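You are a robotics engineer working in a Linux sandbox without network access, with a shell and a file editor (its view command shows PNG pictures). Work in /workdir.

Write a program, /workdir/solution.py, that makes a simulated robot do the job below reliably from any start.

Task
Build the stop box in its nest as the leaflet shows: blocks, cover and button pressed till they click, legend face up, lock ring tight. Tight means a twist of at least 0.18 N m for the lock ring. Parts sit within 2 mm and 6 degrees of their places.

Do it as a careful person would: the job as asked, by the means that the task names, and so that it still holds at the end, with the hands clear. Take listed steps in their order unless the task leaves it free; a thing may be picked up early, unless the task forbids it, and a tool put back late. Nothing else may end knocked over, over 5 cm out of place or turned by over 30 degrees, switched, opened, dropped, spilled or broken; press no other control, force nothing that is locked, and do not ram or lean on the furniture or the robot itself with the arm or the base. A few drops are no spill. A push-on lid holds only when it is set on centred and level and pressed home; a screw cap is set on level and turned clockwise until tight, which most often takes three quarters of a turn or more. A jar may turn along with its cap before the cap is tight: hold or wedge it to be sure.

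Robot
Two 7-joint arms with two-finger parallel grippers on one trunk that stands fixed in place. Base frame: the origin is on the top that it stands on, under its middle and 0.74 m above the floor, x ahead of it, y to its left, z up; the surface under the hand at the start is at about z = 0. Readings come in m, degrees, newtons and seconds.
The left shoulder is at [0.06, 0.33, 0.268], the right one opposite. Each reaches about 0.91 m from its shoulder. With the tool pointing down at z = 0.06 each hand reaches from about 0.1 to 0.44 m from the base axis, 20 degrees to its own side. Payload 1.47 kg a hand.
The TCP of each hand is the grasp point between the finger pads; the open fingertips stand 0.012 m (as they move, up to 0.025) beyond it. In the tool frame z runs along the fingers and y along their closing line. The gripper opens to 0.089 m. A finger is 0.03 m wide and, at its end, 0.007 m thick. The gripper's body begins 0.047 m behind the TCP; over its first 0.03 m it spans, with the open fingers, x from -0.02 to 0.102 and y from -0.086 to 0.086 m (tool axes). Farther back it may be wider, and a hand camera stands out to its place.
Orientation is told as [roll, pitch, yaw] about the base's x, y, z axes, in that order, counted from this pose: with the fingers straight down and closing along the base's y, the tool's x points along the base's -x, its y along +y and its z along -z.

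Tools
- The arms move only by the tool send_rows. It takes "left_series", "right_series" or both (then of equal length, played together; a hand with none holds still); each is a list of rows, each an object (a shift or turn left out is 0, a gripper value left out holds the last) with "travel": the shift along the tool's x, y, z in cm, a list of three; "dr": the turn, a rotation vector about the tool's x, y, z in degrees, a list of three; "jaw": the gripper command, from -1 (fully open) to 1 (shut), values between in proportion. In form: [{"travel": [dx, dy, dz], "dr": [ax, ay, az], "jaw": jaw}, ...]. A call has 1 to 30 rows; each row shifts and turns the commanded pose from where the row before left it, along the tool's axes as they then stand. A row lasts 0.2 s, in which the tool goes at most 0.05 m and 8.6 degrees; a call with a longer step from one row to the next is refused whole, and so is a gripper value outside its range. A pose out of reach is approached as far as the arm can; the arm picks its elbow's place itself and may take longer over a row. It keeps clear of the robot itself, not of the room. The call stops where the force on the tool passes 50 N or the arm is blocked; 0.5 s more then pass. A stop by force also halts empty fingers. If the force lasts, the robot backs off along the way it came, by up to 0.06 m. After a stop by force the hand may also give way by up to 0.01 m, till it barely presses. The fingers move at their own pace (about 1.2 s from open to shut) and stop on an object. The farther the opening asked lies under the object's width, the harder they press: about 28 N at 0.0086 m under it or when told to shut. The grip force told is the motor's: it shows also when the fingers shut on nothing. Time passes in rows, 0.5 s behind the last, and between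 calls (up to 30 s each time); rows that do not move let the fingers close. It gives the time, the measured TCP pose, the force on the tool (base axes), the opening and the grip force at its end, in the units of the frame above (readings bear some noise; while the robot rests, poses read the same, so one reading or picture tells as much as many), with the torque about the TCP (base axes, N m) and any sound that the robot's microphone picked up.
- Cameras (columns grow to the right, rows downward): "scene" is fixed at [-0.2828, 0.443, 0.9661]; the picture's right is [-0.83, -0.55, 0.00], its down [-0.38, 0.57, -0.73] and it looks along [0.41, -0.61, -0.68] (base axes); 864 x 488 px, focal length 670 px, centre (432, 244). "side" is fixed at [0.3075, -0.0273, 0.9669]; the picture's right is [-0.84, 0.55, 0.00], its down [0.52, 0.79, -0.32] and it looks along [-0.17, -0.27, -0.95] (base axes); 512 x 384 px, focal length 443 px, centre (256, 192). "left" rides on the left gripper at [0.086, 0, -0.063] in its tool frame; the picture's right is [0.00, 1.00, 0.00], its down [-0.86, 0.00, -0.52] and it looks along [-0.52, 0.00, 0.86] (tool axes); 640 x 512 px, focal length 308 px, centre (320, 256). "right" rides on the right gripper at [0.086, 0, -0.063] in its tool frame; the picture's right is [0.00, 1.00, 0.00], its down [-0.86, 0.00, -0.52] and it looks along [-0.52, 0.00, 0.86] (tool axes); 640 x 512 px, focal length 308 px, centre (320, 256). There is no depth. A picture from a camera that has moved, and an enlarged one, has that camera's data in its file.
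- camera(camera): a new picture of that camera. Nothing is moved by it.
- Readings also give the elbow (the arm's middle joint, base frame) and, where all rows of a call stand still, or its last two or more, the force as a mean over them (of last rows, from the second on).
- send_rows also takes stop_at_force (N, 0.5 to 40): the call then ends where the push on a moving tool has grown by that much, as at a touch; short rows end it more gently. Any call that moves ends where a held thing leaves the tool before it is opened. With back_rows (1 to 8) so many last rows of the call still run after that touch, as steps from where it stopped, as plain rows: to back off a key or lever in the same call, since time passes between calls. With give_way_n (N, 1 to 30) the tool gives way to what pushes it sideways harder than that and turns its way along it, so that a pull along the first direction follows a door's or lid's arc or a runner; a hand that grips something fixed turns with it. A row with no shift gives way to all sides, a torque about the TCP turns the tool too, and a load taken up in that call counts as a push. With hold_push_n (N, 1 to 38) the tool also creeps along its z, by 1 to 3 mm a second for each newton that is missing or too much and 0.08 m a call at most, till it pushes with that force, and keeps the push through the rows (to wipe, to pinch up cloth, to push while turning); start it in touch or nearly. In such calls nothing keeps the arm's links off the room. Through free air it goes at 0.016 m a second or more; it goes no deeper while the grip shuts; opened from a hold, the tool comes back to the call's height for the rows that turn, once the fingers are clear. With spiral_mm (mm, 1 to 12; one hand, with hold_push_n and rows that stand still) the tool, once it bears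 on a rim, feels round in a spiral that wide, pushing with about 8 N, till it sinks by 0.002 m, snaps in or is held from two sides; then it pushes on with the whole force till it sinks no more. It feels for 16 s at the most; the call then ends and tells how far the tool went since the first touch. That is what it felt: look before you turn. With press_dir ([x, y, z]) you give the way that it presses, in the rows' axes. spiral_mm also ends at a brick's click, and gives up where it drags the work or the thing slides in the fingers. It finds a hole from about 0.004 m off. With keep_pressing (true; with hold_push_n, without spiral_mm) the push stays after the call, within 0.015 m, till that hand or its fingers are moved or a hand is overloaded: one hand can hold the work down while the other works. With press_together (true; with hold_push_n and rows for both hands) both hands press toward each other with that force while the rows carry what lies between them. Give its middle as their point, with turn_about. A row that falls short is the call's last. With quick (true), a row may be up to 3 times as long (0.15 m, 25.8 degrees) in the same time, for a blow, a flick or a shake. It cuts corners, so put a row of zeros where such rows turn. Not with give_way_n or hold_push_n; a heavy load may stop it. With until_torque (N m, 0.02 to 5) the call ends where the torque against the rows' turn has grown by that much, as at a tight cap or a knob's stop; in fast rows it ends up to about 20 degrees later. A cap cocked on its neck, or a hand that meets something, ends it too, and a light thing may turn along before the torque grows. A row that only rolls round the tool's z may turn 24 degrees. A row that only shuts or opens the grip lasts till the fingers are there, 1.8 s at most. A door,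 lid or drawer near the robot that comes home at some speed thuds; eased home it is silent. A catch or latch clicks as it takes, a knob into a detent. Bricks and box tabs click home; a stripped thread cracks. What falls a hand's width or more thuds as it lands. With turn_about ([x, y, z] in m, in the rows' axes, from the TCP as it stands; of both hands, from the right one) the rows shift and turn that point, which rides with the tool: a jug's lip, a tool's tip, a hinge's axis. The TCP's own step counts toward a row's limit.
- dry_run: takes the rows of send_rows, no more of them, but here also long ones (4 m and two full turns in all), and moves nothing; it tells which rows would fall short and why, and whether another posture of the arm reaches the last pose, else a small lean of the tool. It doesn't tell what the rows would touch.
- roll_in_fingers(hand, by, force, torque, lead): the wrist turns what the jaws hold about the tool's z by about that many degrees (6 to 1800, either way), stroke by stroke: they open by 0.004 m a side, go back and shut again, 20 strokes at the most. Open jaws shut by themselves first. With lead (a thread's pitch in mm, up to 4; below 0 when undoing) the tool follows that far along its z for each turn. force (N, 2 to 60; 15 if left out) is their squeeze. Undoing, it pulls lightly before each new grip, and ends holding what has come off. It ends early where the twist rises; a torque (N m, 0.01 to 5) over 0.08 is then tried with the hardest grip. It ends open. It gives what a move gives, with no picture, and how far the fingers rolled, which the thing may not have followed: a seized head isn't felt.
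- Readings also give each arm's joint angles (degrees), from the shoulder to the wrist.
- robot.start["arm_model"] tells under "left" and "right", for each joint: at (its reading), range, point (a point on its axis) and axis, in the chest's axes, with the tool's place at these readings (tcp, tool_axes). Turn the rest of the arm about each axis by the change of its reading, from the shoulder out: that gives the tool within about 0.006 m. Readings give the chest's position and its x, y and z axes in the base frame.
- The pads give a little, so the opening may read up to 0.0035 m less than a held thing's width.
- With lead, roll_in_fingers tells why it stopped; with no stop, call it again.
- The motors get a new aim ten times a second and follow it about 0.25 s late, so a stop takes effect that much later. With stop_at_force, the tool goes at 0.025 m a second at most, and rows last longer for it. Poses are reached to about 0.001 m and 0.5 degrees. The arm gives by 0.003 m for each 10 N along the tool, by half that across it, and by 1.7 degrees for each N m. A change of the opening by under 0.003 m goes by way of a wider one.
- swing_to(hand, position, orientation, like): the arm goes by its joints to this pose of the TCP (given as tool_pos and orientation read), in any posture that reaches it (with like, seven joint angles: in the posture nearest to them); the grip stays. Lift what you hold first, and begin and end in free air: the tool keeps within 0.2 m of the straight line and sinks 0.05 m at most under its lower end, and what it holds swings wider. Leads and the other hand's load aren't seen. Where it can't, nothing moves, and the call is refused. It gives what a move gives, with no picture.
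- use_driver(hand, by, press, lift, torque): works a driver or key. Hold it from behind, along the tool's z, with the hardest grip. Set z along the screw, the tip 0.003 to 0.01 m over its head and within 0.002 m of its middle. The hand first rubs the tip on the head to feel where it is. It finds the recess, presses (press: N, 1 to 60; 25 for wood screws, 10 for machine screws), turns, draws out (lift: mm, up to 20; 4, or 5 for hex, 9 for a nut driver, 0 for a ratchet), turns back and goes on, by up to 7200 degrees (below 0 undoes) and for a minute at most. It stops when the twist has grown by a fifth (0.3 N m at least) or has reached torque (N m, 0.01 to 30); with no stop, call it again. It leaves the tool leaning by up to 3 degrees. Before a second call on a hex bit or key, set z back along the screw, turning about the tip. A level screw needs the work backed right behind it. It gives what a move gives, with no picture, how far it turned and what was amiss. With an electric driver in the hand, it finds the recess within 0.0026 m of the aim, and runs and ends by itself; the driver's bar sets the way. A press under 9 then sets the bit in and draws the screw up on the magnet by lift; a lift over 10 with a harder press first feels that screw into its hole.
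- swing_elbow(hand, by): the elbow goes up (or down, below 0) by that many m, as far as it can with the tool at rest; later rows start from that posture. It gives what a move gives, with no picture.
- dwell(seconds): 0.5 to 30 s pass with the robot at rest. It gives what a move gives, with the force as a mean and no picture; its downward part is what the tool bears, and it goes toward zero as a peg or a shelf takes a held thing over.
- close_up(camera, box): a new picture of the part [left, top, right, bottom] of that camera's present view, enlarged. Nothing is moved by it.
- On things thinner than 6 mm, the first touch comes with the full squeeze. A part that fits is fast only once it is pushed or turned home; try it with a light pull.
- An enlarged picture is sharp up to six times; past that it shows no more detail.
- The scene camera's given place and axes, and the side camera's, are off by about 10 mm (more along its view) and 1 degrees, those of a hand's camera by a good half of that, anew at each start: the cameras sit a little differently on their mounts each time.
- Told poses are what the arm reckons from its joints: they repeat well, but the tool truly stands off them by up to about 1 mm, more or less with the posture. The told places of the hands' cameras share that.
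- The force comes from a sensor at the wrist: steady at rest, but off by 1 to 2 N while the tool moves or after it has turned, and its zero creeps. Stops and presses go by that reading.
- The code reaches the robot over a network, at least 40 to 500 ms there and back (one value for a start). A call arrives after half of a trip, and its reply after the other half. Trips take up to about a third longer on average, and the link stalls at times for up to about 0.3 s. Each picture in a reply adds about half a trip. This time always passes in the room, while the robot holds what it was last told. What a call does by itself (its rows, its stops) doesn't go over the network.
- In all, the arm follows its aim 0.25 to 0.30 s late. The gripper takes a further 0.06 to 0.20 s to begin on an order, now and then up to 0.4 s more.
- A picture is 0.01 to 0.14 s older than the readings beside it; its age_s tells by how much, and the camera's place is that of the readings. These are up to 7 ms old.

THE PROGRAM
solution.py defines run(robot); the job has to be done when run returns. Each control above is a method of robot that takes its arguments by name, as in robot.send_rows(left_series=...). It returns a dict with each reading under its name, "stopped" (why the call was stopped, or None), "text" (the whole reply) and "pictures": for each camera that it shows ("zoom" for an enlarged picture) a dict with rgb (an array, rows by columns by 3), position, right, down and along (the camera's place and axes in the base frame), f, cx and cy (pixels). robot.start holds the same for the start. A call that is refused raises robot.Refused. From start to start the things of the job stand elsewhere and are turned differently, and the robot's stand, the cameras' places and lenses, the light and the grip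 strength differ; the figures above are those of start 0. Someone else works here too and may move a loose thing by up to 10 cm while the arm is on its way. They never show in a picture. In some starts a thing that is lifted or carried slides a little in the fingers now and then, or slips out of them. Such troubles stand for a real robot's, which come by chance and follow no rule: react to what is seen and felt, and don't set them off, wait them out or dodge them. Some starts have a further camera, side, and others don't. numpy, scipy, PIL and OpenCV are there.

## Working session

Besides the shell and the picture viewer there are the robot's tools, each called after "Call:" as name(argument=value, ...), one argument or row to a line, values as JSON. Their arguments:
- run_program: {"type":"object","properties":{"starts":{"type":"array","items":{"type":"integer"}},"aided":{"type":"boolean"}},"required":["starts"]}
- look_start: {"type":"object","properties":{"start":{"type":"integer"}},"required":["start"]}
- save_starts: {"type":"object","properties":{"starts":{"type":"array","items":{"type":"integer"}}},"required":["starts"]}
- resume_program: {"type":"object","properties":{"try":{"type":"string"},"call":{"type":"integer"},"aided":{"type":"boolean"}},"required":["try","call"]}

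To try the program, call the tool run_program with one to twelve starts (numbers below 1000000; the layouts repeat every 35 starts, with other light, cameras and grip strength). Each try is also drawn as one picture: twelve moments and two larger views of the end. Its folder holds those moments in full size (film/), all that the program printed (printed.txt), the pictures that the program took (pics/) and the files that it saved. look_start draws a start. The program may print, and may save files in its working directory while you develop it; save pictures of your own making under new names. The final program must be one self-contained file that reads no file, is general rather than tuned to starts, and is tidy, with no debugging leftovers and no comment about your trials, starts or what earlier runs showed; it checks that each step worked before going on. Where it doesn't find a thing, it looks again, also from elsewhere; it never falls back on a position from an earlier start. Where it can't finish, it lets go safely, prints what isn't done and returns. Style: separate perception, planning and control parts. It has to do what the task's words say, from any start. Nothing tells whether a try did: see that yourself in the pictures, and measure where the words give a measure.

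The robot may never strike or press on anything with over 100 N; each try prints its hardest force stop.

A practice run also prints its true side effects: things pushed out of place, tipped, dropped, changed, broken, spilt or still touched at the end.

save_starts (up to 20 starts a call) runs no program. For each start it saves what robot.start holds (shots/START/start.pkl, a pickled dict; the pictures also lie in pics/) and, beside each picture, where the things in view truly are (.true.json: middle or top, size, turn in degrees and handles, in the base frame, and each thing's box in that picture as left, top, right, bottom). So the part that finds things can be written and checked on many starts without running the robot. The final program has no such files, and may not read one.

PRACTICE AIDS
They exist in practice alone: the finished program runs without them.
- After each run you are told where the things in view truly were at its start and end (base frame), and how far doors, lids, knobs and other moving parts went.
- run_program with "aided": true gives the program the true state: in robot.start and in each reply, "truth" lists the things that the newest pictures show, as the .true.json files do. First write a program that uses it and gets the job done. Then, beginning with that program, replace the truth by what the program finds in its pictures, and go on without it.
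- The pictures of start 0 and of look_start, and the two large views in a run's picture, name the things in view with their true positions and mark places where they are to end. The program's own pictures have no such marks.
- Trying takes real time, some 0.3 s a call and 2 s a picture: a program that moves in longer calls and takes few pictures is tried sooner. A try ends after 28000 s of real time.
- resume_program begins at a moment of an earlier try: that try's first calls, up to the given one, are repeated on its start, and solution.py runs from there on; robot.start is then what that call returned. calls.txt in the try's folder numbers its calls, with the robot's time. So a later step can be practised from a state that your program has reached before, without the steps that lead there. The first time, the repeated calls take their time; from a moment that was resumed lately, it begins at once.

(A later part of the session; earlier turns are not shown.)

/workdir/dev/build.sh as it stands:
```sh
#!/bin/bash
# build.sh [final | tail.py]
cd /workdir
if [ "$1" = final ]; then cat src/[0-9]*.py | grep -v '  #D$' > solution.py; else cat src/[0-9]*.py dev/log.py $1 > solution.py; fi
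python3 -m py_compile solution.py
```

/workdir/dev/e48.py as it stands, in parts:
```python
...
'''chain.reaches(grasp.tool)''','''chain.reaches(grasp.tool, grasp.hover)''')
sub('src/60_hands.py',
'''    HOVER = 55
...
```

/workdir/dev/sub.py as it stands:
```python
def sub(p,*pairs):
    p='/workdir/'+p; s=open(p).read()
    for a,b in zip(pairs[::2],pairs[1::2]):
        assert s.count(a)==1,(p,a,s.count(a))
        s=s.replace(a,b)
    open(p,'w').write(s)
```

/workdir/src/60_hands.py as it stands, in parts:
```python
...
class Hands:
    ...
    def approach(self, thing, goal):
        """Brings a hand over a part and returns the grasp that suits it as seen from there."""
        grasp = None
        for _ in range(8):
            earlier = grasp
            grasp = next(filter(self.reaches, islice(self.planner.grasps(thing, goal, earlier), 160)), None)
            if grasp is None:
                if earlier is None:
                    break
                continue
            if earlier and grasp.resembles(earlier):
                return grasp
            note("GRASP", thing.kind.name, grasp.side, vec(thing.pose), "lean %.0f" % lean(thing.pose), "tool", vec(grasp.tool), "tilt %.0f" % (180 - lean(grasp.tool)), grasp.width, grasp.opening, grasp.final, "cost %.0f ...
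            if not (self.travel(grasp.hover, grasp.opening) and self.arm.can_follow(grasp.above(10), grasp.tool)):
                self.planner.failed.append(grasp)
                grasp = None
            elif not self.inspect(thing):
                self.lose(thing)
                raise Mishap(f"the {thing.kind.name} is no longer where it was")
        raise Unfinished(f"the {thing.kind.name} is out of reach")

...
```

```bash
cd /workdir; cat src/36_measure.py src/37_locate.py; cat dev/log.py dev/t_fault.py dev/t_third.py
```

```text
# ======================================================================================
# Perception: exact poses from close views
# ======================================================================================

def calibrate(camera, nest, near, far):
    """Finds how the camera sits on the hand, from views of the nest with the hand turned both ways.

    Returns the pose of the nest, with x toward the slot of the base, and the share of edges met.
    """
    def mount(values):
        return CAMERA_MOUNT @ motion(values[:6])

    def plate(values):
        return nest @ shift(*values[6:8]) @ turn(z=values[8])

    def base(values):
        return plate(values) @ shift(*values[9:11]) @ turn(z=values[11])

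    def sights(views, solid, place, channels, **options):
        return [Sight(view, solid, lambda values, tool=view.tool: inverse(tool @ mount(values)) @ place(values),
                      channels, **options) for view in views]

    spread, values = (5, 5, 8, 0.5, 0.5, 0.5, 15, 15, 5, 0.5, 0.5, 0.5), None
    outlines = sights(near, NEST, plate, HUE) + sights(far, NEST, plate, HUE, slack=2.0)
    for reach in (15, 12, 10, 8, 6, 4, 3, 2, 1.2, 1, 0.7, 0.5, 0.5):
        rims = sights(near, RIM, base, BRIGHTNESS) if reach < 1.5 else []
        values, shares = fit_edges(outlines + rims, spread, [reach], values)
        camera.mount = mount(values)

    def slot_edges(pose):
        seen = [(view, view.edges(SLOT, pose)) for view in near]
        return sum(np.minimum(edge_strengths(view, edges, np.arange(-2, 2.1, 0.5), BRIGHTNESS).max(1), 15).sum()
                   for view, edges in seen if len(edges.points))

    side = max((turn(z=angle) for angle in (0, 90, 180, 270)), key=lambda side: slot_edges(base(values) @ side))
    camera.debug = values, sorted(slot_edges(base(values) @ turn(z=a)) for a in (0, 90, 180, 270))  #D
    return plate(values) @ side, np.mean(shares[:len(near)])


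FIXED = 0.01


def table_spread(kind, pose):
    """How far a fit may move a thing that lies on the table."""
    return 2, 2, FIXED, FIXED, FIXED, 6 if kind.period_at(pose) else FIXED


def fit_pose(view, kind, pose, spread, reaches, frame=None, screens=()):
    """Moves a thing till its edges fit a view; returns the share of them that were met, and its pose.

    spread is how far it is expected to shift along the axes of a frame and to turn about them.
    """
    frame = shift(*moved(pose, kind.solid.middle)) if frame is None else frame
    back, rest = inverse(view.pose) @ frame, inverse(frame) @ pose
    sight = Sight(view, kind.solid, lambda values: back @ motion(values) @ rest, kind.channels, screens)
    values, shares = fit_edges([sight], spread, reaches)
    note("fit", kind.name, values, round(shares[0], 2))  #D
    return shares[0], frame @ motion(values) @ rest


def edge_contrasts(view, thing, shifts, step, screens=()):
    """For each shift of a thing and each point of its edges: the change of colour over a step (mm) to both sides."""
    edges = view.edges(thing.kind.solid, thing.pose, screens)
    if not len(edges.points):
        return np.zeros((len(shifts), 1))
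    pixels = view.project(moved(thing.pose, edges.points) + shifts[:, None])
    across = step * view.scale(thing.middle) * edges.normals
    change = sample(view.smooth, pixels + across) - sample(view.smooth, pixels - across)
    return np.sqrt(np.minimum(np.linalg.norm(change @ thing.kind.channels.T, axis=2), 50))


def level_shifts(reach, count):
    return np.mgrid[-reach:reach:count * 1j, -reach:reach:count * 1j, :1].reshape(3, -1).T


def snap_to_edges(view, kind, pose):
    """Shifts and turns a thing on the table to where its edges meet the strongest ones of the picture."""
    middle, shifts, options = moved(pose, kind.solid.middle), level_shifts(9, 19), []
    for angle in range(0, kind.period_at(pose) or 1, 5):
        turned = shift(*middle) @ turn(z=angle) @ shift(*-middle) @ pose
        scores = edge_contrasts(view, Thing(kind, turned), shifts, 0.7).mean(1)
        options.append((scores.max(), shift(*shifts[scores.argmax()]) @ turned))
    return max(options, key=SCORE)[1]


def measure_on_table(view, thing):
    """The exact pose of a thing that lies about where it was last seen, or None if it does not."""
    kind = thing.kind
    score, pose = settle([view], kind, thing.pose)
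    note("settle", kind.name, round(score, 2), pose[:2, 3] - thing.pose[:2, 3])  #D
    if score < LEAST_MATCH:
        return None
    share, pose = fit_pose(view, kind, snap_to_edges(view, kind, pose), table_spread(kind, pose), (1.5, 1, 0.7, 0.5))
    return pose if share > 0.4 else None


def measure_in_hand(view, kind, held):
    """The pose of a held part in the tool's frame; it may have slid and swung between the pads."""
    pads = view.tool @ shift(z=fingertip(view.gap) - 6)
    share, pose = 0, None
    for across, along, swing, reaches in ((0.1, 1, 0.25, (1.5,)), (0.2, 4, 1, (5, 3, 2)), (6, 8, 10, (8, 6, 4, 3, 2))):
        if share < 0.85:
            spread = across, 0.3, along, 0.25, swing, 0.25
            fit = fit_pose(view, kind, view.tool @ held, spread, (*reaches, 1.2, 0.7, 0.4), pads)
            share, pose = fit if fit[0] > share + 0.1 else (share, pose)
    return inverse(view.tool) @ pose if share > 0.35 else None


def measure_box(view, nest, landmarks, things):
    """The pose of the box, which has a little play in its nest, from the edges of its landmarks.

    The landmarks, and the things that may hide them, are given as they stand when the box is centred.
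    """
    shifts = level_shifts(3.3, 23)
    contrasts = np.hstack([edge_contrasts(view, mark, shifts, 0.4, screens(things, mark)) for mark in landmarks])
    start = shift(*shifts[np.argmax(contrasts.mean(1) - 0.03 * (shifts ** 2).sum(1))]) @ nest

    def box(values):
        return start @ shift(*values[:2]) @ turn(z=values[2])

    def place(mark, values):
        return inverse(view.pose) @ box(values) @ inverse(nest) @ mark.pose

    sights = [Sight(view, mark.kind.solid, partial(place, mark), mark.kind.channels, screens(things, mark))
              for mark in landmarks]
    values, shares = fit_edges(sights, (0.6, 0.6, 0.6), (0.8, 0.6, 0.4))
    note("box", view.tool[:3, :3].T @ (box(values) - nest)[:3, 3], "yaw %.1f" % values[2], np.array(shares))  #D
    return box(values) if max(shares) > 0.45 else nest


def screens(things, but):
    """The solids that may hide a thing."""
    return [(thing.kind.solid, thing.pose) for thing in things
            if thing.kind is not but.kind or distance(thing.pose, but.pose) > 8]


def is_at(thing, pose, proud=5):
    """Whether a part is at a place, or at most so proud of it, as nearly as pictures tell."""
    offset, period = inverse(pose) @ thing.pose, thing.kind.period
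    return np.hypot(*offset[:2, 3]) < 3.5 and -5 < offset[2, 3] < max(proud, 5) and lean(offset) < 6 \
        and not (period and abs(wrap(heading(offset), period)) > 6)


def fit_on_seat(view, thing, things):
    spread = (1.5, 1.5, 0.4 if thing.kind.thin else 2, FIXED, FIXED, 2 if thing.kind.period else FIXED)
    return fit_pose(view, thing.kind, thing.pose, spread, (2, 1.2, 0.7, 0.4), screens=screens(things, thing))


def sits_there(view, thing, things):
    """Whether a view shows a part at its place among other things, with any lettering on top."""
    share, pose = fit_on_seat(view, thing, things)
    blank = thing.kind.lettered and read_marks([view], thing.kind, pose)[0] < -0.22
    return share > 0.45 and not blank and is_at(Thing(thing.kind, pose), thing.pose)


def lettering_turn(view, thing, things):
    """How far a seated part's lettering is turned from where it should be; None if the view does not show it."""
    seen, pose = read_marks([view], thing.kind, fit_on_seat(view, thing, things)[1])
    note("lettering", seen, heading(pose))  #D
    return heading(inverse(thing.pose) @ pose) if seen > 0.1 else None


# ======================================================================================
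# Perception: parts that have fallen or been moved, and may lie any way up
# ======================================================================================

def evidence(view, kind, known):
    """The pixels of a kind's colour: those of no known thing, the others, and how the rest speaks against it."""
    coloured, (covered, taken) = view.colours == kind.colours[0], np.zeros((2, *view.colours.shape), bool)
    for thing in known:
        if view.inside(view.project(thing.middle), -200):
            shape = grown(view.silhouette(thing.kind.solid, thing.pose), 2.5 * view.scale(thing.middle))
            covered |= shape
            if thing.kind.colours[:1] == kind.colours[:1]:
                taken |= shape
    own = coloured & ~taken
    if GREY in kind.colours:
        own |= (view.colours == GREY) & ~covered & grown(ndimage.binary_opening(own), 5 * view.focal / view.pose[2, 3])
    unsure = covered | np.isin(view.colours, (*kind.colours, SHADE, DARK))
    return own, coloured & taken, np.where(own | coloured | (view.colours == HIDDEN), 0, np.where(unsure, 0.4, 1))


def strays(views, kind, known):
    """Points at which two or more views show a patch of a kind's colour, each with how plainly they do."""
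    masks, radius = [evidence(view, kind, known)[0] for view in views], kind.solid.radius
    fills = [ndimage.uniform_filter(mask * np.float32(1), int(1.5 * radius * view.focal / view.pose[2, 3]))
             for view, mask in zip(views, masks)]
    for view, mask in zip(views, masks):
        _, _, boxes, middles = cv2.connectedComponentsWithStats(closed(mask, 2).view(np.uint8))
        for (_, _, width, height, area), pixel in zip(boxes[1:], middles[1:]):
            points = np.array([view.on_level(pixel, level) for level in range(3, 110, 4)])
            across = 2 * radius * view.scale(points[0])
            if 0.25 < max(width, height) / across < 2 and area > max(0.025 * across ** 2, 15):
                agreed = sum((sample(fill, other.project(points)[None])[0] * other.inside(other.project(points))
                              for other, fill in zip(views, fills) if other is not view), np.zeros(len(points)))
                if agreed.max() > 0.06:
                    yield agreed.max() * min(area / across ** 2, 0.25), points[agreed.argmax()]


class Cutout:
    """A small copy of the evidence that a view gives round a point."""
    RADIUS, SIZE = 22, 80

    def __init__(self, view, kind, point, known):
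        self.view, self.kind = view, kind
        self.zoom = self.RADIUS / (view.scale(point) * kind.solid.radius)
        self.corner = view.project(point) * self.zoom - self.SIZE / 2
        self.own, self.taken, self.against = (
            cv2.warpAffine(ndimage.uniform_filter(layer.astype(np.float32), 3), np.c_[self.zoom * np.eye(2), -self.corner],
                           (self.SIZE, self.SIZE)) for layer in evidence(view, kind, known))
        grid, middle = np.mgrid[:self.SIZE, :self.SIZE][::-1].T.swapaxes(0, 1), np.full(2, self.SIZE / 2)
        for _ in range(6):
            near = self.own * (np.linalg.norm(grid - middle, axis=2) < 1.2 * self.RADIUS)
            middle = (np.tensordot(near, grid) + middle) / (near.sum() + 1)
        self.own, self.middle = near, (middle + self.corner) / self.zoom

    def overlap(self, pose):
        shape = self.view.silhouette(self.kind.solid, pose, self.corner, self.own.shape, self.zoom)
        taken = self.taken[shape].sum()
        return (self.own[shape].sum() + 0.45 * taken) / (self.own.sum() + taken + self.against[shape].sum() + 20)


def crossing(cutouts, near):
    """The point nearest to the lines of sight through the middles of the patches."""
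    weights, target = 0.01 * np.eye(3), 0.01 * np.asarray(near)
    for cutout in cutouts:
        eye = cutout.view.pose[:3, 3]
        ray = cutout.view.on_level(cutout.middle, 0) - eye
        across = np.eye(3) - np.outer(ray, ray) / (ray @ ray)
        weights, target = weights + across, target + across @ eye
    return np.linalg.solve(weights, target)


def attitudes(kind):
    """Turns that bring a shape into every attitude, about 16 degrees apart."""
    for index in range(80 if kind.period else 160):
        leant = turn(z=137.5 * index) @ turn(y=np.degrees(np.arccos(1 - (index + 0.5) / 80)))
        yield from (leant @ turn(z=spin) for spin in range(0, kind.period or 1, 15))


def outline_poses(views, kind, point, known):
    """The few poses whose silhouettes agree best with the views, and a function that rates a pose by that."""
    for _ in range(2):
        cutouts = [Cutout(view, kind, point, known) for view in views]
        point = crossing(cutouts, point)
    centre = shift(*kind.solid.cloud[len(kind.solid.corners):].mean(0))

    def rate(pose):
        return np.mean([cutout.overlap(pose) for cutout in cutouts])

    def climb(pose):
        best = rate(pose)
        for step in (3, 1.5, 0.7):
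            for move in np.tile(np.vstack([np.eye(6), -np.eye(6)]) * step * (1, 1, 1, 3, 3, 3), (3, 1)):
                nearby = pose @ centre @ motion(move) @ inverse(centre)
                score = rate(nearby)
                best, pose = (score, nearby) if score > best else (best, pose)
        return pose

    starts = []
    for pose in sorted((shift(*point) @ turned @ inverse(centre) for turned in attitudes(kind)), key=rate, reverse=True):
        if len(starts) < 8 and not any(kind.turn_between(pose, other) < 25 for other in starts):
            starts.append(pose)
    return sorted(map(climb, starts), key=rate, reverse=True)[:3], rate


def fit_in_views(views, kind, pose, screens, free):
    """Fits a thing to the edges of several views, free in all directions or only on the table."""
    middle = moved(pose, kind.solid.middle)
    frame = pose @ shift(*kind.solid.middle) if free else shift(*middle)
    spread = (2, 2, 2, 6, 6, 6 if kind.period else FIXED) if free else table_spread(kind, pose)

    def place(values):
        return frame @ motion(values) @ inverse(frame) @ pose

    sights = [Sight(view, kind.solid, lambda values, back=inverse(view.pose): back @ place(values), kind.channels,
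                    screens, slack=0.3) for view in views]
    values, shares = fit_edges(sights, spread, (2.5, 2, 1.5, 1, 0.7))
    return np.mean(shares), place(values)


def laid_flat(kind, pose):
    """The nearest pose that lies on the table with one of its axes straight up."""
    axis = pose[:3, np.abs(pose[2, :3]).argmax()]
    righting = np.eye(4)
    righting[:3, :3] = Rotation.align_vectors([UP], [axis * np.sign(axis[2])])[0].as_matrix()
    middle = moved(pose, kind.solid.middle)
    pose = shift(*middle) @ righting @ shift(*-middle) @ pose
    return stood(pose) if lean(pose) < 1 else shift(z=-moved(pose, kind.solid.corners)[:, 2].min()) @ pose


def perches(seat):
    """Poses of a part that has dropped onto its seat, or hangs level or askew on what stands there."""
    askew = [turn(x=x, y=y) for x, y in ((18, 0), (-18, 0), (0, 18), (0, -18))]
    return [seat, shift(z=7) @ seat, shift(z=14) @ seat] + [shift(z=10) @ seat @ turned for turned in askew]


def darkness(view, width):
    """How much each pixel looks like part of a dark mark that many pixels wide; with no width, like black plastic."""
    if not width:
        return np.select([view.colours == colour for colour in (DARK, GREY, SHADE)], [1, 0.7, 0.4]).astype(np.float32)
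    depth = ndimage.black_tophat(np.log(view.smooth.max(2) + 8), int(1.5 * width) + 3)
    return np.minimum(ndimage.maximum_filter(depth, 4) / 0.4, 1)


def marks_seen(views, kind, poses):
    """For each pose, how dark the views are where its marks would show; 0 if they would be hidden."""
    points, normals, width = kind.marks
    totals = np.zeros(len(poses))
    for view in views:
        dark = darkness(view, width * view.scale(poses[0][:3, 3]))
        for index, pose in enumerate(poses):
            eye = moved(inverse(pose), view.pose[:3, 3])
            sight = (eye - points) / np.linalg.norm(eye - points, axis=1, keepdims=True)
            seen = ((sight * normals).sum(1) > 0.2) & ~kind.solid.crossed(points, eye)[0]
            totals[index] += np.mean(seen * (sample(dark, view.project(moved(pose, points))[None])[0] - 0.4))
    return totals / len(views)


def read_marks(views, kind, pose):
    """How plainly the views show a part's marks, and its pose with any lettering turned as they show it."""
    turned = [pose @ turn(z=angle) for angle in range(360 if kind.lettered else 1)]
    seen = marks_seen(views, kind, turned)
    best = ndimage.gaussian_filter1d(seen, 3, mode="wrap").argmax()
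    note("   marks %.2f lean %.0f" % (seen.max(), lean(pose)))  #D
    return seen.max(), turned[best]


def hangs_free(thing, known):
    """Whether a thing would touch neither the table nor a known thing."""
    gaps = cKDTree(np.vstack([other.cloud for other in known])).query(thing.cloud)[0]
    return min(thing.cloud[:, 2].min(), gaps.min()) > 6


def locate(views, kind, point, known, guesses):
    """How well several close views show a part at about a point, from 0 to 2, and that part.

    guesses are poses that it may have; a part without marks is taken to be the same way up as in the first.
    """
    if len(views) < 2:
        return 0, None
    point = max(strays(views, kind, known), default=(0, point),
                key=lambda stray: stray[0] / (20 + apart(stray[1], point)))[1]
    poses, rate = outline_poses(views, kind, point, known)
    hiding = [(thing.kind.solid, thing.pose) for thing in known]

    def fitted(pose, free=True):
        share, pose = fit_in_views(views, kind, pose, hiding, free)
        sunk = max(-1.5 - moved(pose, kind.solid.corners)[:, 2].min(), 0)
        note("   option share %.2f iou %.2f sunk %.1f lean %.0f" % (share, rate(pose), sunk, lean(pose)))  #D
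        return share + rate(pose) - 0.05 * sunk, pose

    def with_marks(score, pose):
        if not kind.marks:
            return pose[:3, 2] @ guesses[0][:3, 2], pose
        seen, pose = read_marks(views, kind, pose)
        return score + 1.2 * seen, pose

    def best_fit(starts, free):
        """The best fit from some starts, and its pose turned the way up that the marks tell."""
        best = max((fitted(pose, free) for pose in starts), key=SCORE)
        best = max(best, fitted(best[1], free), key=SCORE)
        flipped = fitted(best[1] @ kind.flip if free else laid_flat(kind, best[1] @ kind.flip), free)
        return max(best[0], flipped[0]), max(with_marks(*best), with_marks(*flipped), key=SCORE)[1]

    starts = [*(pose @ roll for pose in poses for roll in kind.rolls), *guesses]
    score, pose = best_fit(starts, free=True)
    flat_score, flat = best_fit([laid_flat(kind, start) for start in (pose, *starts[::3])], free=False)
    note("locate", kind.name, "%.2f flat %.2f" % (score, flat_score), moved(pose, kind.solid.middle), "lean %.1f %.1f" % (lean(pose), lean(flat)))  #D
    if flat_score > score - (0.3 if kind.turn_between(flat, pose) < 20 else 0.05):
        return max(score, flat_score), Thing(kind, flat, exact=lean(flat) > 1)
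    thing = Thing(kind, pose, exact=True)
    return score - 0.3 * hangs_free(thing, known), thing



import pickle, time, traceback
np.set_printoptions(precision=2, suppress=True, linewidth=200)
LOG = open("log.txt", "w"); VIEWS = []; T0 = time.time()
def vec(T): return np.r_[T[:3, 3], heading(T)]
def note(*words): print(*words, file=LOG, flush=True)
def log_call(arm, control, arguments, reply):
    if control in ("camera", "close_up"): return
    extra = [l[:110] for l in reply["text"].split("\n") if l.startswith(("heard", "stopped"))]
    rows = arguments.get(arm.side + "_series", [])
    note("   ", reply["t"], arm.side[0], control[:5], len(rows), vec(arm.pose), "F", np.array(arm.reading("contact_force")), "tz", arm.twist,
         "gap %.1f" % arm.gap, arm.reading("grip_force"), "J", np.round(arm.reading("joint angles")).astype(int)[[1, 2, 3, 6]], *extra)
def log_view(arm, picture, tool):
    note("view", len(VIEWS))
    VIEWS.append(dict(f=picture["f"], cx=picture["cx"], cy=picture["cy"], tool=tool, gap=arm.gap, side=arm.side, mount=arm.camera.mount,
                      tint=(arm.camera.table_tint, arm.camera.contrast), truth=arm.readings.get("truth")))
    pickle.dump(VIEWS, open("views.pkl", "wb"))
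def log_things(hands):
    for t in hands.planner.loose: note("thing", t.kind.name, vec(t.pose), round(getattr(t, "score", 0), 2))
def log_truth(hands, kind, pose):
    key = {"red block": "red contact", "green block": "green contact", "cover": "box cover", "ring": "lock ring"}.get(kind.name, kind.name)
    c = moved(pose, kind.solid.middle); VIEWS[-1].setdefault("items", []).append((kind.name, pose)); pickle.dump(VIEWS, open("views.pkl", "wb"))
    ts = [t for t in hands.arm.readings.get("truth") or [] if key in t["name"]]
    if ts:
        t = min(ts, key=lambda t: np.linalg.norm(np.multiply(t["centre"], 1000) - c))
        note("truth", kind.name, "err", c - np.multiply(t["centre"], 1000), "yaw %.1f" % wrap(heading(pose) - t["yaw"], kind.period or 360), "tilt", t["tilt"], "lean %.1f" % lean(pose), t["foot_top_z"])
_run = run
def run(robot):
    try: _run(robot)
    except Exception: note(traceback.format_exc()); raise
    finally: note("real time %.0f" % (time.time() - T0))
def log_aim(hands, view, held, box):
    kind = hands.load.kind; log_truth(hands, kind, view.tool @ held)
    truth = hands.arm.readings.get("truth") or []
    key = {"red block": "red contact", "green block": "green contact", "cover": "box cover", "ring": "lock ring"}.get(kind.name, kind.name)
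    c = moved(view.tool @ held, kind.solid.middle); R = view.tool[:3, :3].T
    ts = [np.multiply(t["centre"], 1000) for t in truth if key in t["name"]]
    bs = [np.multiply(t["centre"], 1000) for t in truth if "box base" in t["name"]]
    if ts and bs:
        e = c - min(ts, key=lambda t: np.linalg.norm(t - c)); b = box[:3, 3] - bs[0]
        note("AIMERR", kind.name, "part", R @ e, "box", (R @ b)[:2], "rel", (R @ (b - e))[:2])


# Practice only: makes carried parts fall, to exercise the recovery.
_Hands = Hands
class Hands(_Hands):
    def survey(self, kinds):
        nest = _Hands.survey(self, kinds)
        self.rng = np.random.default_rng(int(self.arm.camera.mount[0, 3] * 1e5) + FAULT_SEED)
        names = FAULT_KINDS or list(self.rng.choice(["red block", "green block", "gland", "cover", "legend", "ring", "button"], FAULT_COUNT, replace=False))
        self.faults = {n: int(self.rng.choice(FAULT_WHEN)) for n in names}
        note("FAULTS", self.faults)
        return nest
    def check_load(self):
        load, arm = self.load, self.arm
        if load and load.grasp.final and load.kind.name in self.faults:
            self.faults[load.kind.name] -= 1
            if self.faults[load.kind.name] <= 0:
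                del self.faults[load.kind.name]
                note("FAULT", load.kind.name, vec(arm.pose))
                high = arm.pose[2, 3] > 140
                way = self.rng.uniform(-24, 24, 2) * high
                rows = arm.rows([shift(*way, 3) @ arm.aim @ turn(*self.rng.uniform(-1, 1, 3) * (14, 14, 20) * high)], 8, 5)
                rows[0]["jaw"] = arm.jaw(load.width + 6)
                arm.play(rows); arm.set_gap(load.width + 6); arm.follow(shift(z=0 if high else 40) @ arm.aim); arm.set_gap(0)
        _Hands.check_load(self)


def run(robot):
    try: _third(robot)
    except Exception: note(traceback.format_exc()); raise

def _third(robot):
    hands = Hands(robot); hands.start()
    names = ["gland", "cover", "legend", "ring", "button"]
    nest = hands.survey([KINDS[n] for n in names])
    a = Assembly(hands, nest)
    for n, p in (("red block", -16.2), ("green block", 0)):
        t = Thing(KINDS[n], nest @ shift(p, 0, 10)); hands.planner.fixed.append(t); a.landmarks.append(t)
    hands.astray.append(Thing(KINDS["red block"], shift(169, -312, 0)))
    a.fit_block(KINDS["red block"], 16.2)
    hands.withdraw()
_look = Arm.look
def look(self, around=None, radius=0.0):
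    if self.side not in self.robot.start["pictures"]:
        self.robot.start["pictures"].update(self.robot.camera(camera=self.side)["pictures"])
    return _look(self, around, radius)
Arm.look = look
```

```bash
cd /workdir/dev; cat > e49.py <<'EOF'
from sub import sub
sub('src/60_hands.py', '''        grasp = None
        for _ in range(8):
            earlier = grasp''', '''        grasp = None
        for _ in range(16):
            earlier = grasp''')
EOF
PYTHONPATH=.:$PYTHONPATH python3 e49.py; ./build.sh; cd ..; grep -n "^GRASP\|^NO R\|^MISHAP\|^STEP" runs/045*/log.txt | cut -c1-220; awk 'length > 120 {print FILENAME": "FNR": "length}' src/*.py
```

```text
69:GRASP red block right [ 154.11 -293.45    6.05  132.12] lean 90 tool [ 171.31 -307.95   27.51   37.76] tilt 31 43 59 False cost 67
74:GRASP red block right [ 154.11 -293.45    6.05  132.12] lean 90 tool [ 183.39 -331.25   28.23  127.76] tilt 30 34 50 False cost 56
79:GRASP red block right [ 154.11 -293.45    6.05  132.12] lean 90 tool [ 179.52 -326.26   28.25  -52.24] tilt 31 34 50 False cost 22
83:GRASP red block right [ 154.11 -293.45    6.05  132.12] lean 90 tool [ 179.56 -326.32   27.62  127.76] tilt 45 34 50 False cost 42
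87:GRASP red block right [ 154.11 -293.45    6.05  132.12] lean 90 tool [ 179.14 -325.78   28.23  127.76] tilt 30 34 50 False cost 52
91:GRASP red block right [ 154.11 -293.45    6.05  132.12] lean 90 tool [ 179.52 -326.26   28.25  -52.24] tilt 31 34 50 False cost 62
95:GRASP red block right [ 154.11 -293.45    6.05  132.12] lean 90 tool [ 171.31 -307.95   27.51   37.76] tilt 31 43 59 False cost 67
151:GRASP red block right [189.22 -19.4    6.05 -15.79] lean 90 tool [211.25 -32.44  26.94 -30.62] tilt 15 34 50 False cost 14
173:NO REACH [188.31 -11.08  71.72 -80.  ]
225:GRASP red block right [191.44  63.83  -0.   -60.69] lean 0 tool [188.01  69.93  54.36 119.31] tilt 0 34 49 True cost -16
src/37_locate.py: 47: 123
src/37_locate.py: 99: 121
src/37_locate.py: 207: 150
src/45_plan.py: 147: 132
src/60_hands.py: 228: 239
```

Call:
run_program(
  starts=[186,189,191,192,194,195,198,202,205,206,208,209],
  aided=true,
)

```text
start 186: the program ran to its end; ended at 586 s after 482 calls; force stops 0; side effects: none; picture: runs/046_start186/film.png
truly, at the start (base frame, m): cable gland middle [0.278, -0.118, 0.01], turned -114.0 degrees; legend plate middle [0.358, -0.06, 0.018], turned -90.0 degrees; stop box cover middle [0.359, -0.233, 0.031], turned -4.0 degrees; lock ring middle [0.435, -0.208, 0.005], turned 72.0 degrees; mushroom button middle [0.442, -0.31, 0.014], turned 18.0 degrees; red contact block middle [0.236, -0.253, 0.022], turned 140.0 degrees; green contact block middle [0.193, -0.485, 0.022], turned -104.0 degrees; red contact block middle [0.164, -0.34, 0.022], turned 5.0 degrees; stop box base middle [0.333, -0.365, 0.021], turned -90.0 degrees; leaflet middle [0.61, -0.322, 0.133], turned -92.0 degrees; worn brake disc middle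 [0.283, 0.09, 0.008], turned -80.0 degrees; joint cover middle [0.323, 0.225, 0.083], turned -90.0 degrees
truly, at the end (base frame, m): cable gland middle [0.333, -0.41, 0.025], turned -91.0 degrees; legend plate middle [0.333, -0.365, 0.064], turned -91.0 degrees; stop box cover middle [0.333, -0.365, 0.06], turned -1.0 degrees; lock ring middle [0.333, -0.365, 0.07], turned -86.0 degrees; mushroom button middle [0.333, -0.365, 0.093], turned -147.0 degrees; red contact block middle [0.333, -0.381, 0.032], turned 89.0 degrees; green contact block middle [0.333, -0.365, 0.032], turned -91.0 degrees; red contact block middle [0.333, -0.349, 0.032], turned 89.0 degrees; stop box base middle [0.333, -0.365, 0.021], turned -91.0 degrees; leaflet middle [0.61, -0.322, 0.133], turned -92.0 degrees; joint cover middle [0.323, 0.225, 0.083], turned -90.0 degrees

start 189: the program ran to its end; ended at 640 s after 464 calls; force stops 0; side effects: none; picture: runs/046_start189/film.png
truly, at the start (base frame, m): cable gland middle [0.288, 0.205, 0.01], turned 169.0 degrees; legend plate middle [0.258, 0.14, 0.018], turned -90.0 degrees; stop box cover middle [0.188, -0.303, 0.031], turned -10.0 degrees; lock ring middle [0.331, -0.261, 0.005], turned -158.0 degrees; mushroom button middle [0.125, -0.051, 0.014], turned 151.0 degrees; red contact block middle [0.103, 0.107, 0.022], turned 16.0 degrees; green contact block middle [0.083, -0.172, 0.022], turned 64.0 degrees; red contact block middle [0.203, -0.017, 0.022], turned 132.0 degrees; safety goggles middle [0.418, -0.68, 0.257], turned -80.0 degrees; leaflet middle [0.509, -0.184, 0.133], turned -88.0 degrees; stop box base middle [0.233, -0.165, 0.021], turned -90.0 degrees; top tool cabinet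 drawer middle [0.316, -0.83, 0.123], slid to 0.0 (shut 0.0, open 0.375); second tool cabinet drawer middle [0.316, -0.83, 0.015], slid to 0.0 (shut 0.0, open 0.375)
truly, at the end (base frame, m): cable gland middle [0.233, -0.21, 0.025], turned -90.0 degrees; legend plate middle [0.233, -0.165, 0.064], turned -91.0 degrees; stop box cover middle [0.233, -0.165, 0.06], turned 0.0 degrees; lock ring middle [0.233, -0.165, 0.07], turned 163.0 degrees; mushroom button middle [0.233, -0.165, 0.093], turned -134.0 degrees; red contact block middle [0.233, -0.149, 0.032], turned -90.0 degrees; green contact block middle [0.233, -0.165, 0.032], turned -90.0 degrees; red contact block middle [0.233, -0.181, 0.032], turned -90.0 degrees; stop box base middle [0.233, -0.165, 0.021], turned -90.0 degrees; joint cover middle [0.223, 0.425, 0.083], turned -90.0 degrees; leaflet middle [0.509, -0.184, 0.133], turned -88.0 degrees; leaflet middle [0.522, 0.495, 0.133], turned -90.0 degrees
truly, parts that move: top tool cabinet drawer slides from 0 (shut) to 375 (open) mm: 0 at the start, 0 to 0 on the way, 0 at the end; second tool cabinet drawer slides from 0 (shut) to 375 (open) mm: 0 at the start, 0 to 0 on the way, 0 at the end

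start 191: the program ran to its end; ended at 774 s after 624 calls; force stops 0; side effects: none; picture: runs/046_start191/film.png
truly, at the start (base frame, m): cable gland middle [0.383, -0.066, 0.01], turned -30.0 degrees; legend plate middle [0.308, 0.19, 0.018], turned -90.0 degrees; stop box cover middle [0.252, -0.291, 0.031], turned 65.0 degrees; lock ring middle [0.341, -0.206, 0.005], turned 45.0 degrees; mushroom button middle [0.062, -0.2, 0.014], turned 73.0 degrees; red contact block middle [0.385, 0.186, 0.022], turned -125.0 degrees; green contact block middle [0.376, -0.12, 0.022], turned -111.0 degrees; red contact block middle [0.235, -0.006, 0.022], turned 37.0 degrees; safety goggles middle [0.468, -0.63, 0.257], turned -80.0 degrees; leaflet middle [0.563, -0.093, 0.133], turned -93.0 degrees; top tool cabinet drawer middle [0.366, -0.78, 0.123], slid to 0.0 (shut 0.0, open 0.375); stop box base middle [0.283, -0.115, 0.021], turned -90.0 degrees; second tool cabinet drawer middle [0.366, -0.78, 0.015], slid to 0.0 (shut 0.0, open 0.375)
truly, at the end (base frame, m): cable gland middle [0.283, -0.16, 0.025], turned -90.0 degrees; legend plate middle [0.283, -0.115, 0.064], turned -90.0 degrees; stop box cover middle [0.283, -0.115, 0.06], turned 90.0 degrees; lock ring middle [0.283, -0.115, 0.07], turned 158.0 degrees; mushroom button middle [0.283, -0.115, 0.093], turned 31.0 degrees; red contact block middle [0.283, -0.099, 0.032], turned 90.0 degrees; green contact block middle [0.283, -0.115, 0.032], turned 90.0 degrees; red contact block middle [0.283, -0.131, 0.032], turned -91.0 degrees; stop box base middle [0.283, -0.115, 0.021], turned -90.0 degrees; joint cover middle [0.273, 0.475, 0.083], turned -90.0 degrees; leaflet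 middle [0.563, -0.093, 0.133], turned -93.0 degrees; leaflet middle [0.572, 0.545, 0.133], turned -90.0 degrees; worn brake disc middle [0.233, 0.34, 0.008], turned -80.0 degrees
truly, parts that move: top tool cabinet drawer slides from 0 (shut) to 375 (open) mm: 0 at the start, 0 to 0 on the way, 0 at the end; second tool cabinet drawer slides from 0 (shut) to 375 (open) mm: 0 at the start, 0 to 0 on the way, 0 at the end
Trying again: the fingers did not get hold of the gland.

start 192: the program ran to its end; ended at 620 s after 492 calls; force stops 0; side effects: none; picture: runs/046_start192/film.png
truly, at the start (base frame, m): cable gland middle [0.279, -0.037, 0.01], turned 146.0 degrees; legend plate middle [0.358, -0.06, 0.018], turned -90.0 degrees; stop box cover middle [0.182, -0.293, 0.031], turned -154.0 degrees; lock ring middle [0.339, -0.481, 0.005], turned 67.0 degrees; mushroom button middle [0.251, -0.478, 0.014], turned -111.0 degrees; red contact block middle [0.225, -0.389, 0.022], turned 16.0 degrees; green contact block middle [0.369, -0.243, 0.022], turned -170.0 degrees; red contact block middle [0.45, 0.024, 0.022], turned 156.0 degrees; joint cover middle [0.323, 0.225, 0.083], turned -90.0 degrees; worn brake disc middle [0.283, 0.09, 0.008], turned -80.0 degrees; leaflet middle [0.594, -0.324, 0.133], turned -99.0 degrees
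truly, at the end (base frame, m): cable gland middle [0.333, -0.41, 0.025], turned -91.0 degrees; legend plate middle [0.333, -0.365, 0.064], turned -91.0 degrees; stop box cover middle [0.333, -0.365, 0.06], turned 179.0 degrees; lock ring middle [0.333, -0.365, 0.07], turned 104.0 degrees; mushroom button middle [0.333, -0.365, 0.093], turned -67.0 degrees; red contact block middle [0.333, -0.349, 0.032], turned -91.0 degrees; green contact block middle [0.333, -0.365, 0.032], turned 89.0 degrees; red contact block middle [0.333, -0.381, 0.032], turned 89.0 degrees; stop box base middle [0.333, -0.365, 0.021], turned -91.0 degrees; leaflet middle [0.594, -0.324, 0.133], turned -99.0 degrees; joint cover middle [0.323, 0.225, 0.083], turned -90.0 degrees

start 194: the program ran to its end; ended at 655 s after 493 calls; force stops 0; side effects: none; picture: runs/046_start194/film.png
truly, at the start (base frame, m): cable gland middle [0.362, -0.237, 0.01], turned -28.0 degrees; legend plate middle [0.358, -0.06, 0.018], turned -90.0 degrees; stop box cover middle [0.242, -0.18, 0.031], turned -126.0 degrees; lock ring middle [0.466, -0.446, 0.005], turned -140.0 degrees; mushroom button middle [0.238, -0.627, 0.014], turned -179.0 degrees; red contact block middle [0.433, -0.229, 0.022], turned -151.0 degrees; green contact block middle [0.227, -0.515, 0.022], turned 122.0 degrees; red contact block middle [0.172, -0.37, 0.022], turned -8.0 degrees; leaflet middle [0.628, -0.314, 0.133], turned -92.0 degrees; worn brake disc middle [0.283, 0.09, 0.008], turned -80.0 degrees; joint cover middle [0.323, 0.225, 0.083], turned -90.0 degrees; stop box base middle [0.333, -0.365, 0.021], turned -90.0 degrees; leaflet middle [0.622, 0.295, 0.133], turned -90.0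 degrees
truly, at the end (base frame, m): cable gland middle [0.333, -0.41, 0.025], turned -91.0 degrees; legend plate middle [0.333, -0.365, 0.064], turned -91.0 degrees; stop box cover middle [0.333, -0.365, 0.06], turned 179.0 degrees; lock ring middle [0.333, -0.365, 0.07], turned 3.0 degrees; mushroom button middle [0.333, -0.365, 0.093], turned 107.0 degrees; red contact block middle [0.333, -0.349, 0.032], turned -90.0 degrees; green contact block middle [0.333, -0.365, 0.032], turned 89.0 degrees; red contact block middle [0.333, -0.381, 0.032], turned 89.0 degrees; stop box base middle [0.333, -0.365, 0.021], turned -91.0 degrees; leaflet middle [0.628, -0.314, 0.133], turned -92.0 degrees; joint cover middle [0.323, 0.225, 0.083], turned -90.0 degrees
truly, parts that move: second tool cabinet drawer slides from 0 (shut) to 375 (open) mm: 0 at the start, 0 to 0 on the way, 0 at the end
Trying again: the fingers did not get hold of the gland.

start 195: the program ran to its end; ended at 623 s after 489 calls; force stops 0; side effects: none; picture: runs/046_start195/film.png
truly, at the start (base frame, m): cable gland middle [0.174, -0.375, 0.01], turned -138.0 degrees; legend plate middle [0.358, -0.06, 0.018], turned -90.0 degrees; stop box cover middle [0.292, -0.483, 0.031], turned -103.0 degrees; lock ring middle [0.325, -0.227, 0.005], turned -4.0 degrees; mushroom button middle [0.453, -0.465, 0.014], turned 139.0 degrees; red contact block middle [0.233, -0.324, 0.022], turned 83.0 degrees; green contact block middle [0.202, -0.228, 0.022], turned -171.0 degrees; red contact block middle [0.433, -0.251, 0.022], turned 74.0 degrees; joint cover middle [0.323, 0.225, 0.083], turned -90.0 degrees; worn brake disc middle [0.283, 0.09, 0.008],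 turned -80.0 degrees; safety goggles middle [0.518, -0.88, 0.257], turned -80.0 degrees; leaflet middle [0.622, 0.295, 0.133], turned -90.0 degrees; leaflet middle [0.598, -0.373, 0.133], turned -89.0 degrees; stop box base middle [0.333, -0.365, 0.021], turned -90.0 degrees
truly, at the end (base frame, m): cable gland middle [0.333, -0.41, 0.025], turned -91.0 degrees; legend plate middle [0.333, -0.365, 0.064], turned -91.0 degrees; stop box cover middle [0.333, -0.365, 0.06], turned -1.0 degrees; lock ring middle [0.333, -0.365, 0.07], turned -27.0 degrees; mushroom button middle [0.333, -0.365, 0.093], turned -40.0 degrees; red contact block middle [0.333, -0.381, 0.032], turned -91.0 degrees; green contact block middle [0.333, -0.365, 0.032], turned 89.0 degrees; red contact block middle [0.333, -0.349, 0.032], turned 89.0 degrees; stop box base middle [0.333, -0.365, 0.021], turned -91.0 degrees; leaflet middle [0.598, -0.373, 0.133], turned -89.0 degrees; joint cover middle [0.323, 0.225, 0.083], turned -90.0 degrees

start 198: the program ran to its end; ended at 653 s after 481 calls; force stops 0; side effects: none; picture: runs/046_start198/film.png
truly, at the start (base frame, m): cable gland middle [0.452, -0.072, 0.01], turned -66.0 degrees; legend plate middle [0.358, -0.06, 0.018], turned -90.0 degrees; stop box cover middle [0.2, -0.164, 0.031], turned 109.0 degrees; lock ring middle [0.239, -0.477, 0.005], turned 179.0 degrees; mushroom button middle [0.365, -0.246, 0.014], turned 75.0 degrees; red contact block middle [0.381, -0.468, 0.022], turned -107.0 degrees; green contact block middle [0.294, -0.23, 0.022], turned 162.0 degrees; red contact block middle [0.108, -0.019, 0.022], turned -9.0 degrees; leaflet middle [0.538, -0.37, 0.133],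 turned -94.0 degrees; stop box base middle [0.333, -0.365, 0.021], turned -90.0 degrees; joint cover middle [0.323, 0.225, 0.083], turned -90.0 degrees; worn brake disc middle [0.283, 0.09, 0.008], turned -80.0 degrees; safety goggles middle [0.518, -0.88, 0.257], turned -80.0 degrees; leaflet middle [0.622, 0.295, 0.133], turned -90.0 degrees
truly, at the end (base frame, m): cable gland middle [0.333, -0.41, 0.025], turned -90.0 degrees; legend plate middle [0.333, -0.365, 0.064], turned -90.0 degrees; stop box cover middle [0.333, -0.365, 0.06], turned 90.0 degrees; lock ring middle [0.333, -0.365, 0.07], turned -143.0 degrees; mushroom button middle [0.333, -0.365, 0.093], turned 14.0 degrees; red contact block middle [0.333, -0.349, 0.032], turned 90.0 degrees; green contact block middle [0.333, -0.365, 0.032], turned 90.0 degrees; red contact block middle [0.333, -0.381, 0.032], turned -90.0 degrees; stop box base middle [0.333, -0.365, 0.021], turned -90.0 degrees; leaflet middle [0.538, -0.37, 0.133], turned -94.0 degrees; joint cover middle [0.323, 0.225, 0.083], turned -90.0 degrees

start 202: the program ran to its end; ended at 675 s after 504 calls; force stops 0; side effects: none; picture: runs/046_start202/film.png
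truly, at the start (base frame, m): cable gland middle [0.352, -0.132, 0.01], turned 5.0 degrees; legend plate middle [0.258, 0.14, 0.018], turned -90.0 degrees; stop box cover middle [0.084, -0.166, 0.031], turned -146.0 degrees; lock ring middle [0.342, -0.207, 0.005], turned -93.0 degrees; mushroom button middle [0.28, -0.065, 0.014], turned -7.0 degrees; red contact block middle [0.342, -0.063, 0.022], turned 30.0 degrees; green contact block middle [0.103, 0.005, 0.022], turned 18.0 degrees; red contact block middle [-0.019, 0.169, 0.022], turned -12.0 degrees; safety goggles middle [0.418, -0.68, 0.257], turned -80.0 degrees; leaflet middle [0.523, -0.019, 0.133], turned -93.0 degrees; top tool cabinet drawer middle [0.316, -0.83, 0.123], slid to 0.0 (shut 0.0, open 0.375); stop box base middle [0.233, -0.165, 0.021], turned -90.0 degrees
truly, at the end (base frame, m): cable gland middle [0.233, -0.21, 0.025], turned -91.0 degrees; legend plate middle [0.233, -0.165, 0.064], turned -91.0 degrees; stop box cover middle [0.233, -0.165, 0.06], turned 179.0 degrees; lock ring middle [0.233, -0.165, 0.07], turned -26.0 degrees; mushroom button middle [0.233, -0.165, 0.093], turned -22.0 degrees; red contact block middle [0.233, -0.149, 0.032], turned 90.0 degrees; green contact block middle [0.233, -0.165, 0.032], turned -90.0 degrees; red contact block middle [0.233, -0.181, 0.032], turned 89.0 degrees; stop box base middle [0.233, -0.165, 0.021], turned -91.0 degrees; joint cover middle [0.223, 0.425, 0.083], turned -90.0 degrees; leaflet middle [0.523, -0.019, 0.133], turned -93.0 degrees; leaflet middle [0.522, 0.495, 0.133], turned -90.0 degrees
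truly, parts that move: top tool cabinet drawer slides from 0 (shut) to 375 (open) mm: 0 at the start, 0 to 0 on the way, 0 at the end

start 205: the program ran to its end; ended at 529 s after 466 calls; force stops 0; side effects: none; picture: runs/046_start205/film.png
truly, at the start (base frame, m): cable gland middle [0.286, -0.21, 0.01], turned -60.0 degrees; legend plate middle [0.258, -0.06, 0.018], turned -90.0 degrees; stop box cover middle [0.188, -0.518, 0.031], turned -105.0 degrees; lock ring middle [0.329, -0.456, 0.005], turned -134.0 degrees; mushroom button middle [0.164, -0.247, 0.014], turned 138.0 degrees; red contact block middle [0.076, -0.161, 0.022], turned 153.0 degrees; green contact block middle [0.404, -0.089, 0.022], turned 158.0 degrees; red contact block middle [0.218, -0.149, 0.022], turned 54.0 degrees; leaflet middle [0.501, -0.393, 0.133], turned -97.0 degrees; stop box base middle [0.233, -0.365, 0.021], turned -90.0 degrees; joint cover middle [0.223, 0.225, 0.083], turned -90.0 degrees; worn brake disc middle [0.183, 0.09, 0.008], turned -80.0 degrees; leaflet middle [0.522, 0.295, 0.133], turned -90.0 degrees
truly, at the end (base frame, m): cable gland middle [0.233, -0.409, 0.025], turned -90.0 degrees; legend plate middle [0.233, -0.365, 0.064], turned -91.0 degrees; stop box cover middle [0.233, -0.365, 0.06], turned -90.0 degrees; lock ring middle [0.233, -0.365, 0.07], turned -6.0 degrees; mushroom button middle [0.233, -0.365, 0.093], turned 75.0 degrees; red contact block middle [0.233, -0.381, 0.032], turned -90.0 degrees; green contact block middle [0.233, -0.365, 0.032], turned 90.0 degrees; red contact block middle [0.233, -0.349, 0.032], turned -90.0 degrees; stop box base middle [0.233, -0.365, 0.021], turned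 -90.0 degrees; leaflet middle [0.501, -0.393, 0.133], turned -97.0 degrees; joint cover middle [0.223, 0.225, 0.083], turned -90.0 degrees; leaflet middle [0.522, 0.295, 0.133], turned -90.0 degrees

start 206: the program ran to its end; ended at 730 s after 631 calls; force stops 0; side effects: none; picture: runs/046_start206/film.png
truly, at the start (base frame, m): cable gland middle [0.175, -0.001, 0.01], turned 119.0 degrees; legend plate middle [0.258, 0.14, 0.018], turned -90.0 degrees; stop box cover middle [0.096, -0.211, 0.031], turned -41.0 degrees; lock ring middle [0.198, -0.063, 0.005], turned 64.0 degrees; mushroom button middle [0.187, -0.354, 0.014], turned 144.0 degrees; red contact block middle [0.248, 0.213, 0.022], turned 0.0 degrees; green contact block middle [0.054, 0.136, 0.022], turned 77.0 degrees; red contact block middle [0.275, -0.089, 0.022], turned -30.0 degrees; safety goggles middle [0.418, -0.68, 0.257], turned -80.0 degrees; leaflet middle [0.489, -0.091, 0.133], turned -98.0 degrees; stop box base middle [0.233, -0.165, 0.021], turned -90.0 degrees; top tool cabinet drawer middle [0.316, -0.83, 0.123], slid to 0.0 (shut 0.0, open 0.375)
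truly, at the end (base frame, m): cable gland middle [0.233, -0.21, 0.025], turned -91.0 degrees; legend plate middle [0.233, -0.165, 0.064], turned -91.0 degrees; stop box cover middle [0.233, -0.165, 0.06], turned -91.0 degrees; lock ring middle [0.233, -0.165, 0.07], turned 27.0 degrees; mushroom button middle [0.233, -0.165, 0.093], turned -170.0 degrees; red contact block middle [0.233, -0.149, 0.032], turned -91.0 degrees; green contact block middle [0.233, -0.165, 0.032], turned 90.0 degrees; red contact block middle [0.233, -0.181, 0.032], turned 89.0 degrees; stop box base middle [0.233, -0.165, 0.021], turned -91.0 degrees; leaflet middle [0.489, -0.091, 0.133], turned -98.0 degrees; joint cover middle [0.223, 0.425, 0.083], turned -90.0 degrees; leaflet middle [0.522, 0.495, 0.133], turned -90.0 degrees
truly, parts that move: top tool cabinet drawer slides from 0 (shut) to 375 (open) mm: 0 at the start, 0 to 0 on the way, 0 at the end
Trying again: the button slipped out of the fingers.

start 208: the program ran to its end; ended at 861 s after 657 calls; force stops 0; side effects: none; picture: runs/046_start208/film.png
truly, at the start (base frame, m): cable gland middle [0.472, -0.423, 0.01], turned 76.0 degrees; legend plate middle [0.358, -0.06, 0.018], turned -90.0 degrees; stop box cover middle [0.373, -0.515, 0.031], turned -145.0 degrees; lock ring middle [0.196, -0.293, 0.005], turned -33.0 degrees; mushroom button middle [0.378, -0.276, 0.014], turned -73.0 degrees; red contact block middle [0.268, -0.275, 0.022], turned 135.0 degrees; green contact block middle [0.123, -0.239, 0.022], turned -2.0 degrees; red contact block middle [0.32, -0.123, 0.022], turned 33.0 degrees; worn brake disc middle [0.283, 0.09, 0.008], turned -80.0 degrees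; stop box base middle [0.333, -0.365, 0.021], turned -90.0 degrees; joint cover middle [0.323, 0.225, 0.083], turned -90.0 degrees; leaflet middle [0.622, -0.315, 0.133], turned -90.0 degrees; safety goggles middle [0.518, -0.88, 0.257], turned -80.0 degrees
truly, at the end (base frame, m): cable gland middle [0.333, -0.41, 0.025], turned -91.0 degrees; legend plate middle [0.334, -0.365, 0.064], turned -91.0 degrees; stop box cover middle [0.333, -0.365, 0.06], turned 90.0 degrees; lock ring middle [0.333, -0.365, 0.07], turned -71.0 degrees; mushroom button middle [0.333, -0.365, 0.093], turned -164.0 degrees; red contact block middle [0.333, -0.349, 0.032], turned 90.0 degrees; green contact block middle [0.333, -0.365, 0.032], turned -91.0 degrees; red contact block middle [0.333, -0.381, 0.032], turned -90.0 degrees; stop box base middle [0.333, -0.365, 0.021], turned -91.0 degrees; leaflet middle [0.622, -0.315, 0.133], turned -90.0 degrees; joint cover middle [0.323, 0.225, 0.083], turned -90.0 degrees
Trying again: the cover slipped out of the fingers.

start 209: the program ran to its end; ended at 561 s after 474 calls; force stops 0; side effects: none; picture: runs/046_start209/film.png
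truly, at the start (base frame, m): cable gland middle [0.181, -0.147, 0.01], turned -2.0 degrees; legend plate middle [0.358, -0.06, 0.018], turned -90.0 degrees; stop box cover middle [0.359, -0.221, 0.031], turned -141.0 degrees; lock ring middle [0.234, -0.507, 0.005], turned 79.0 degrees; mushroom button middle [0.412, -0.398, 0.014], turned -34.0 degrees; red contact block middle [0.268, -0.093, 0.022], turned -119.0 degrees; green contact block middle [0.183, -0.335, 0.022], turned 94.0 degrees; red contact block middle [0.471, -0.183, 0.022], turned -162.0 degrees; stop box base middle [0.333, -0.365, 0.021], turned -90.0 degrees; joint cover middle [0.323, 0.225, 0.083], turned -90.0 degrees; leaflet middle [0.616, -0.273, 0.133], turned -94.0 degrees; worn brake disc middle [0.283, 0.09, 0.008], turned -80.0 degrees; leaflet middle [0.622, 0.295, 0.133], turned -90.0 degrees; safety goggles middle [0.518, -0.88, 0.257], turned -80.0 degrees
truly, at the end (base frame, m): cable gland middle [0.333, -0.41, 0.025], turned -90.0 degrees; legend plate middle [0.333, -0.365, 0.064], turned -91.0 degrees; stop box cover middle [0.333, -0.365, 0.06], turned 180.0 degrees; lock ring middle [0.333, -0.365, 0.07], turned 116.0 degrees; mushroom button middle [0.333, -0.365, 0.093], turned -5.0 degrees; red contact block middle [0.333, -0.349, 0.032], turned 90.0 degrees; green contact block middle [0.333, -0.365, 0.032], turned -91.0 degrees; red contact block middle [0.333, -0.381, 0.032], turned 90.0 degrees; stop box base middle [0.333, -0.365, 0.021], turned -90.0 degrees; leaflet middle [0.616, -0.273, 0.133], turned -94.0 degrees; joint cover middle [0.323, 0.225, 0.083], turned -90.0 degrees
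```

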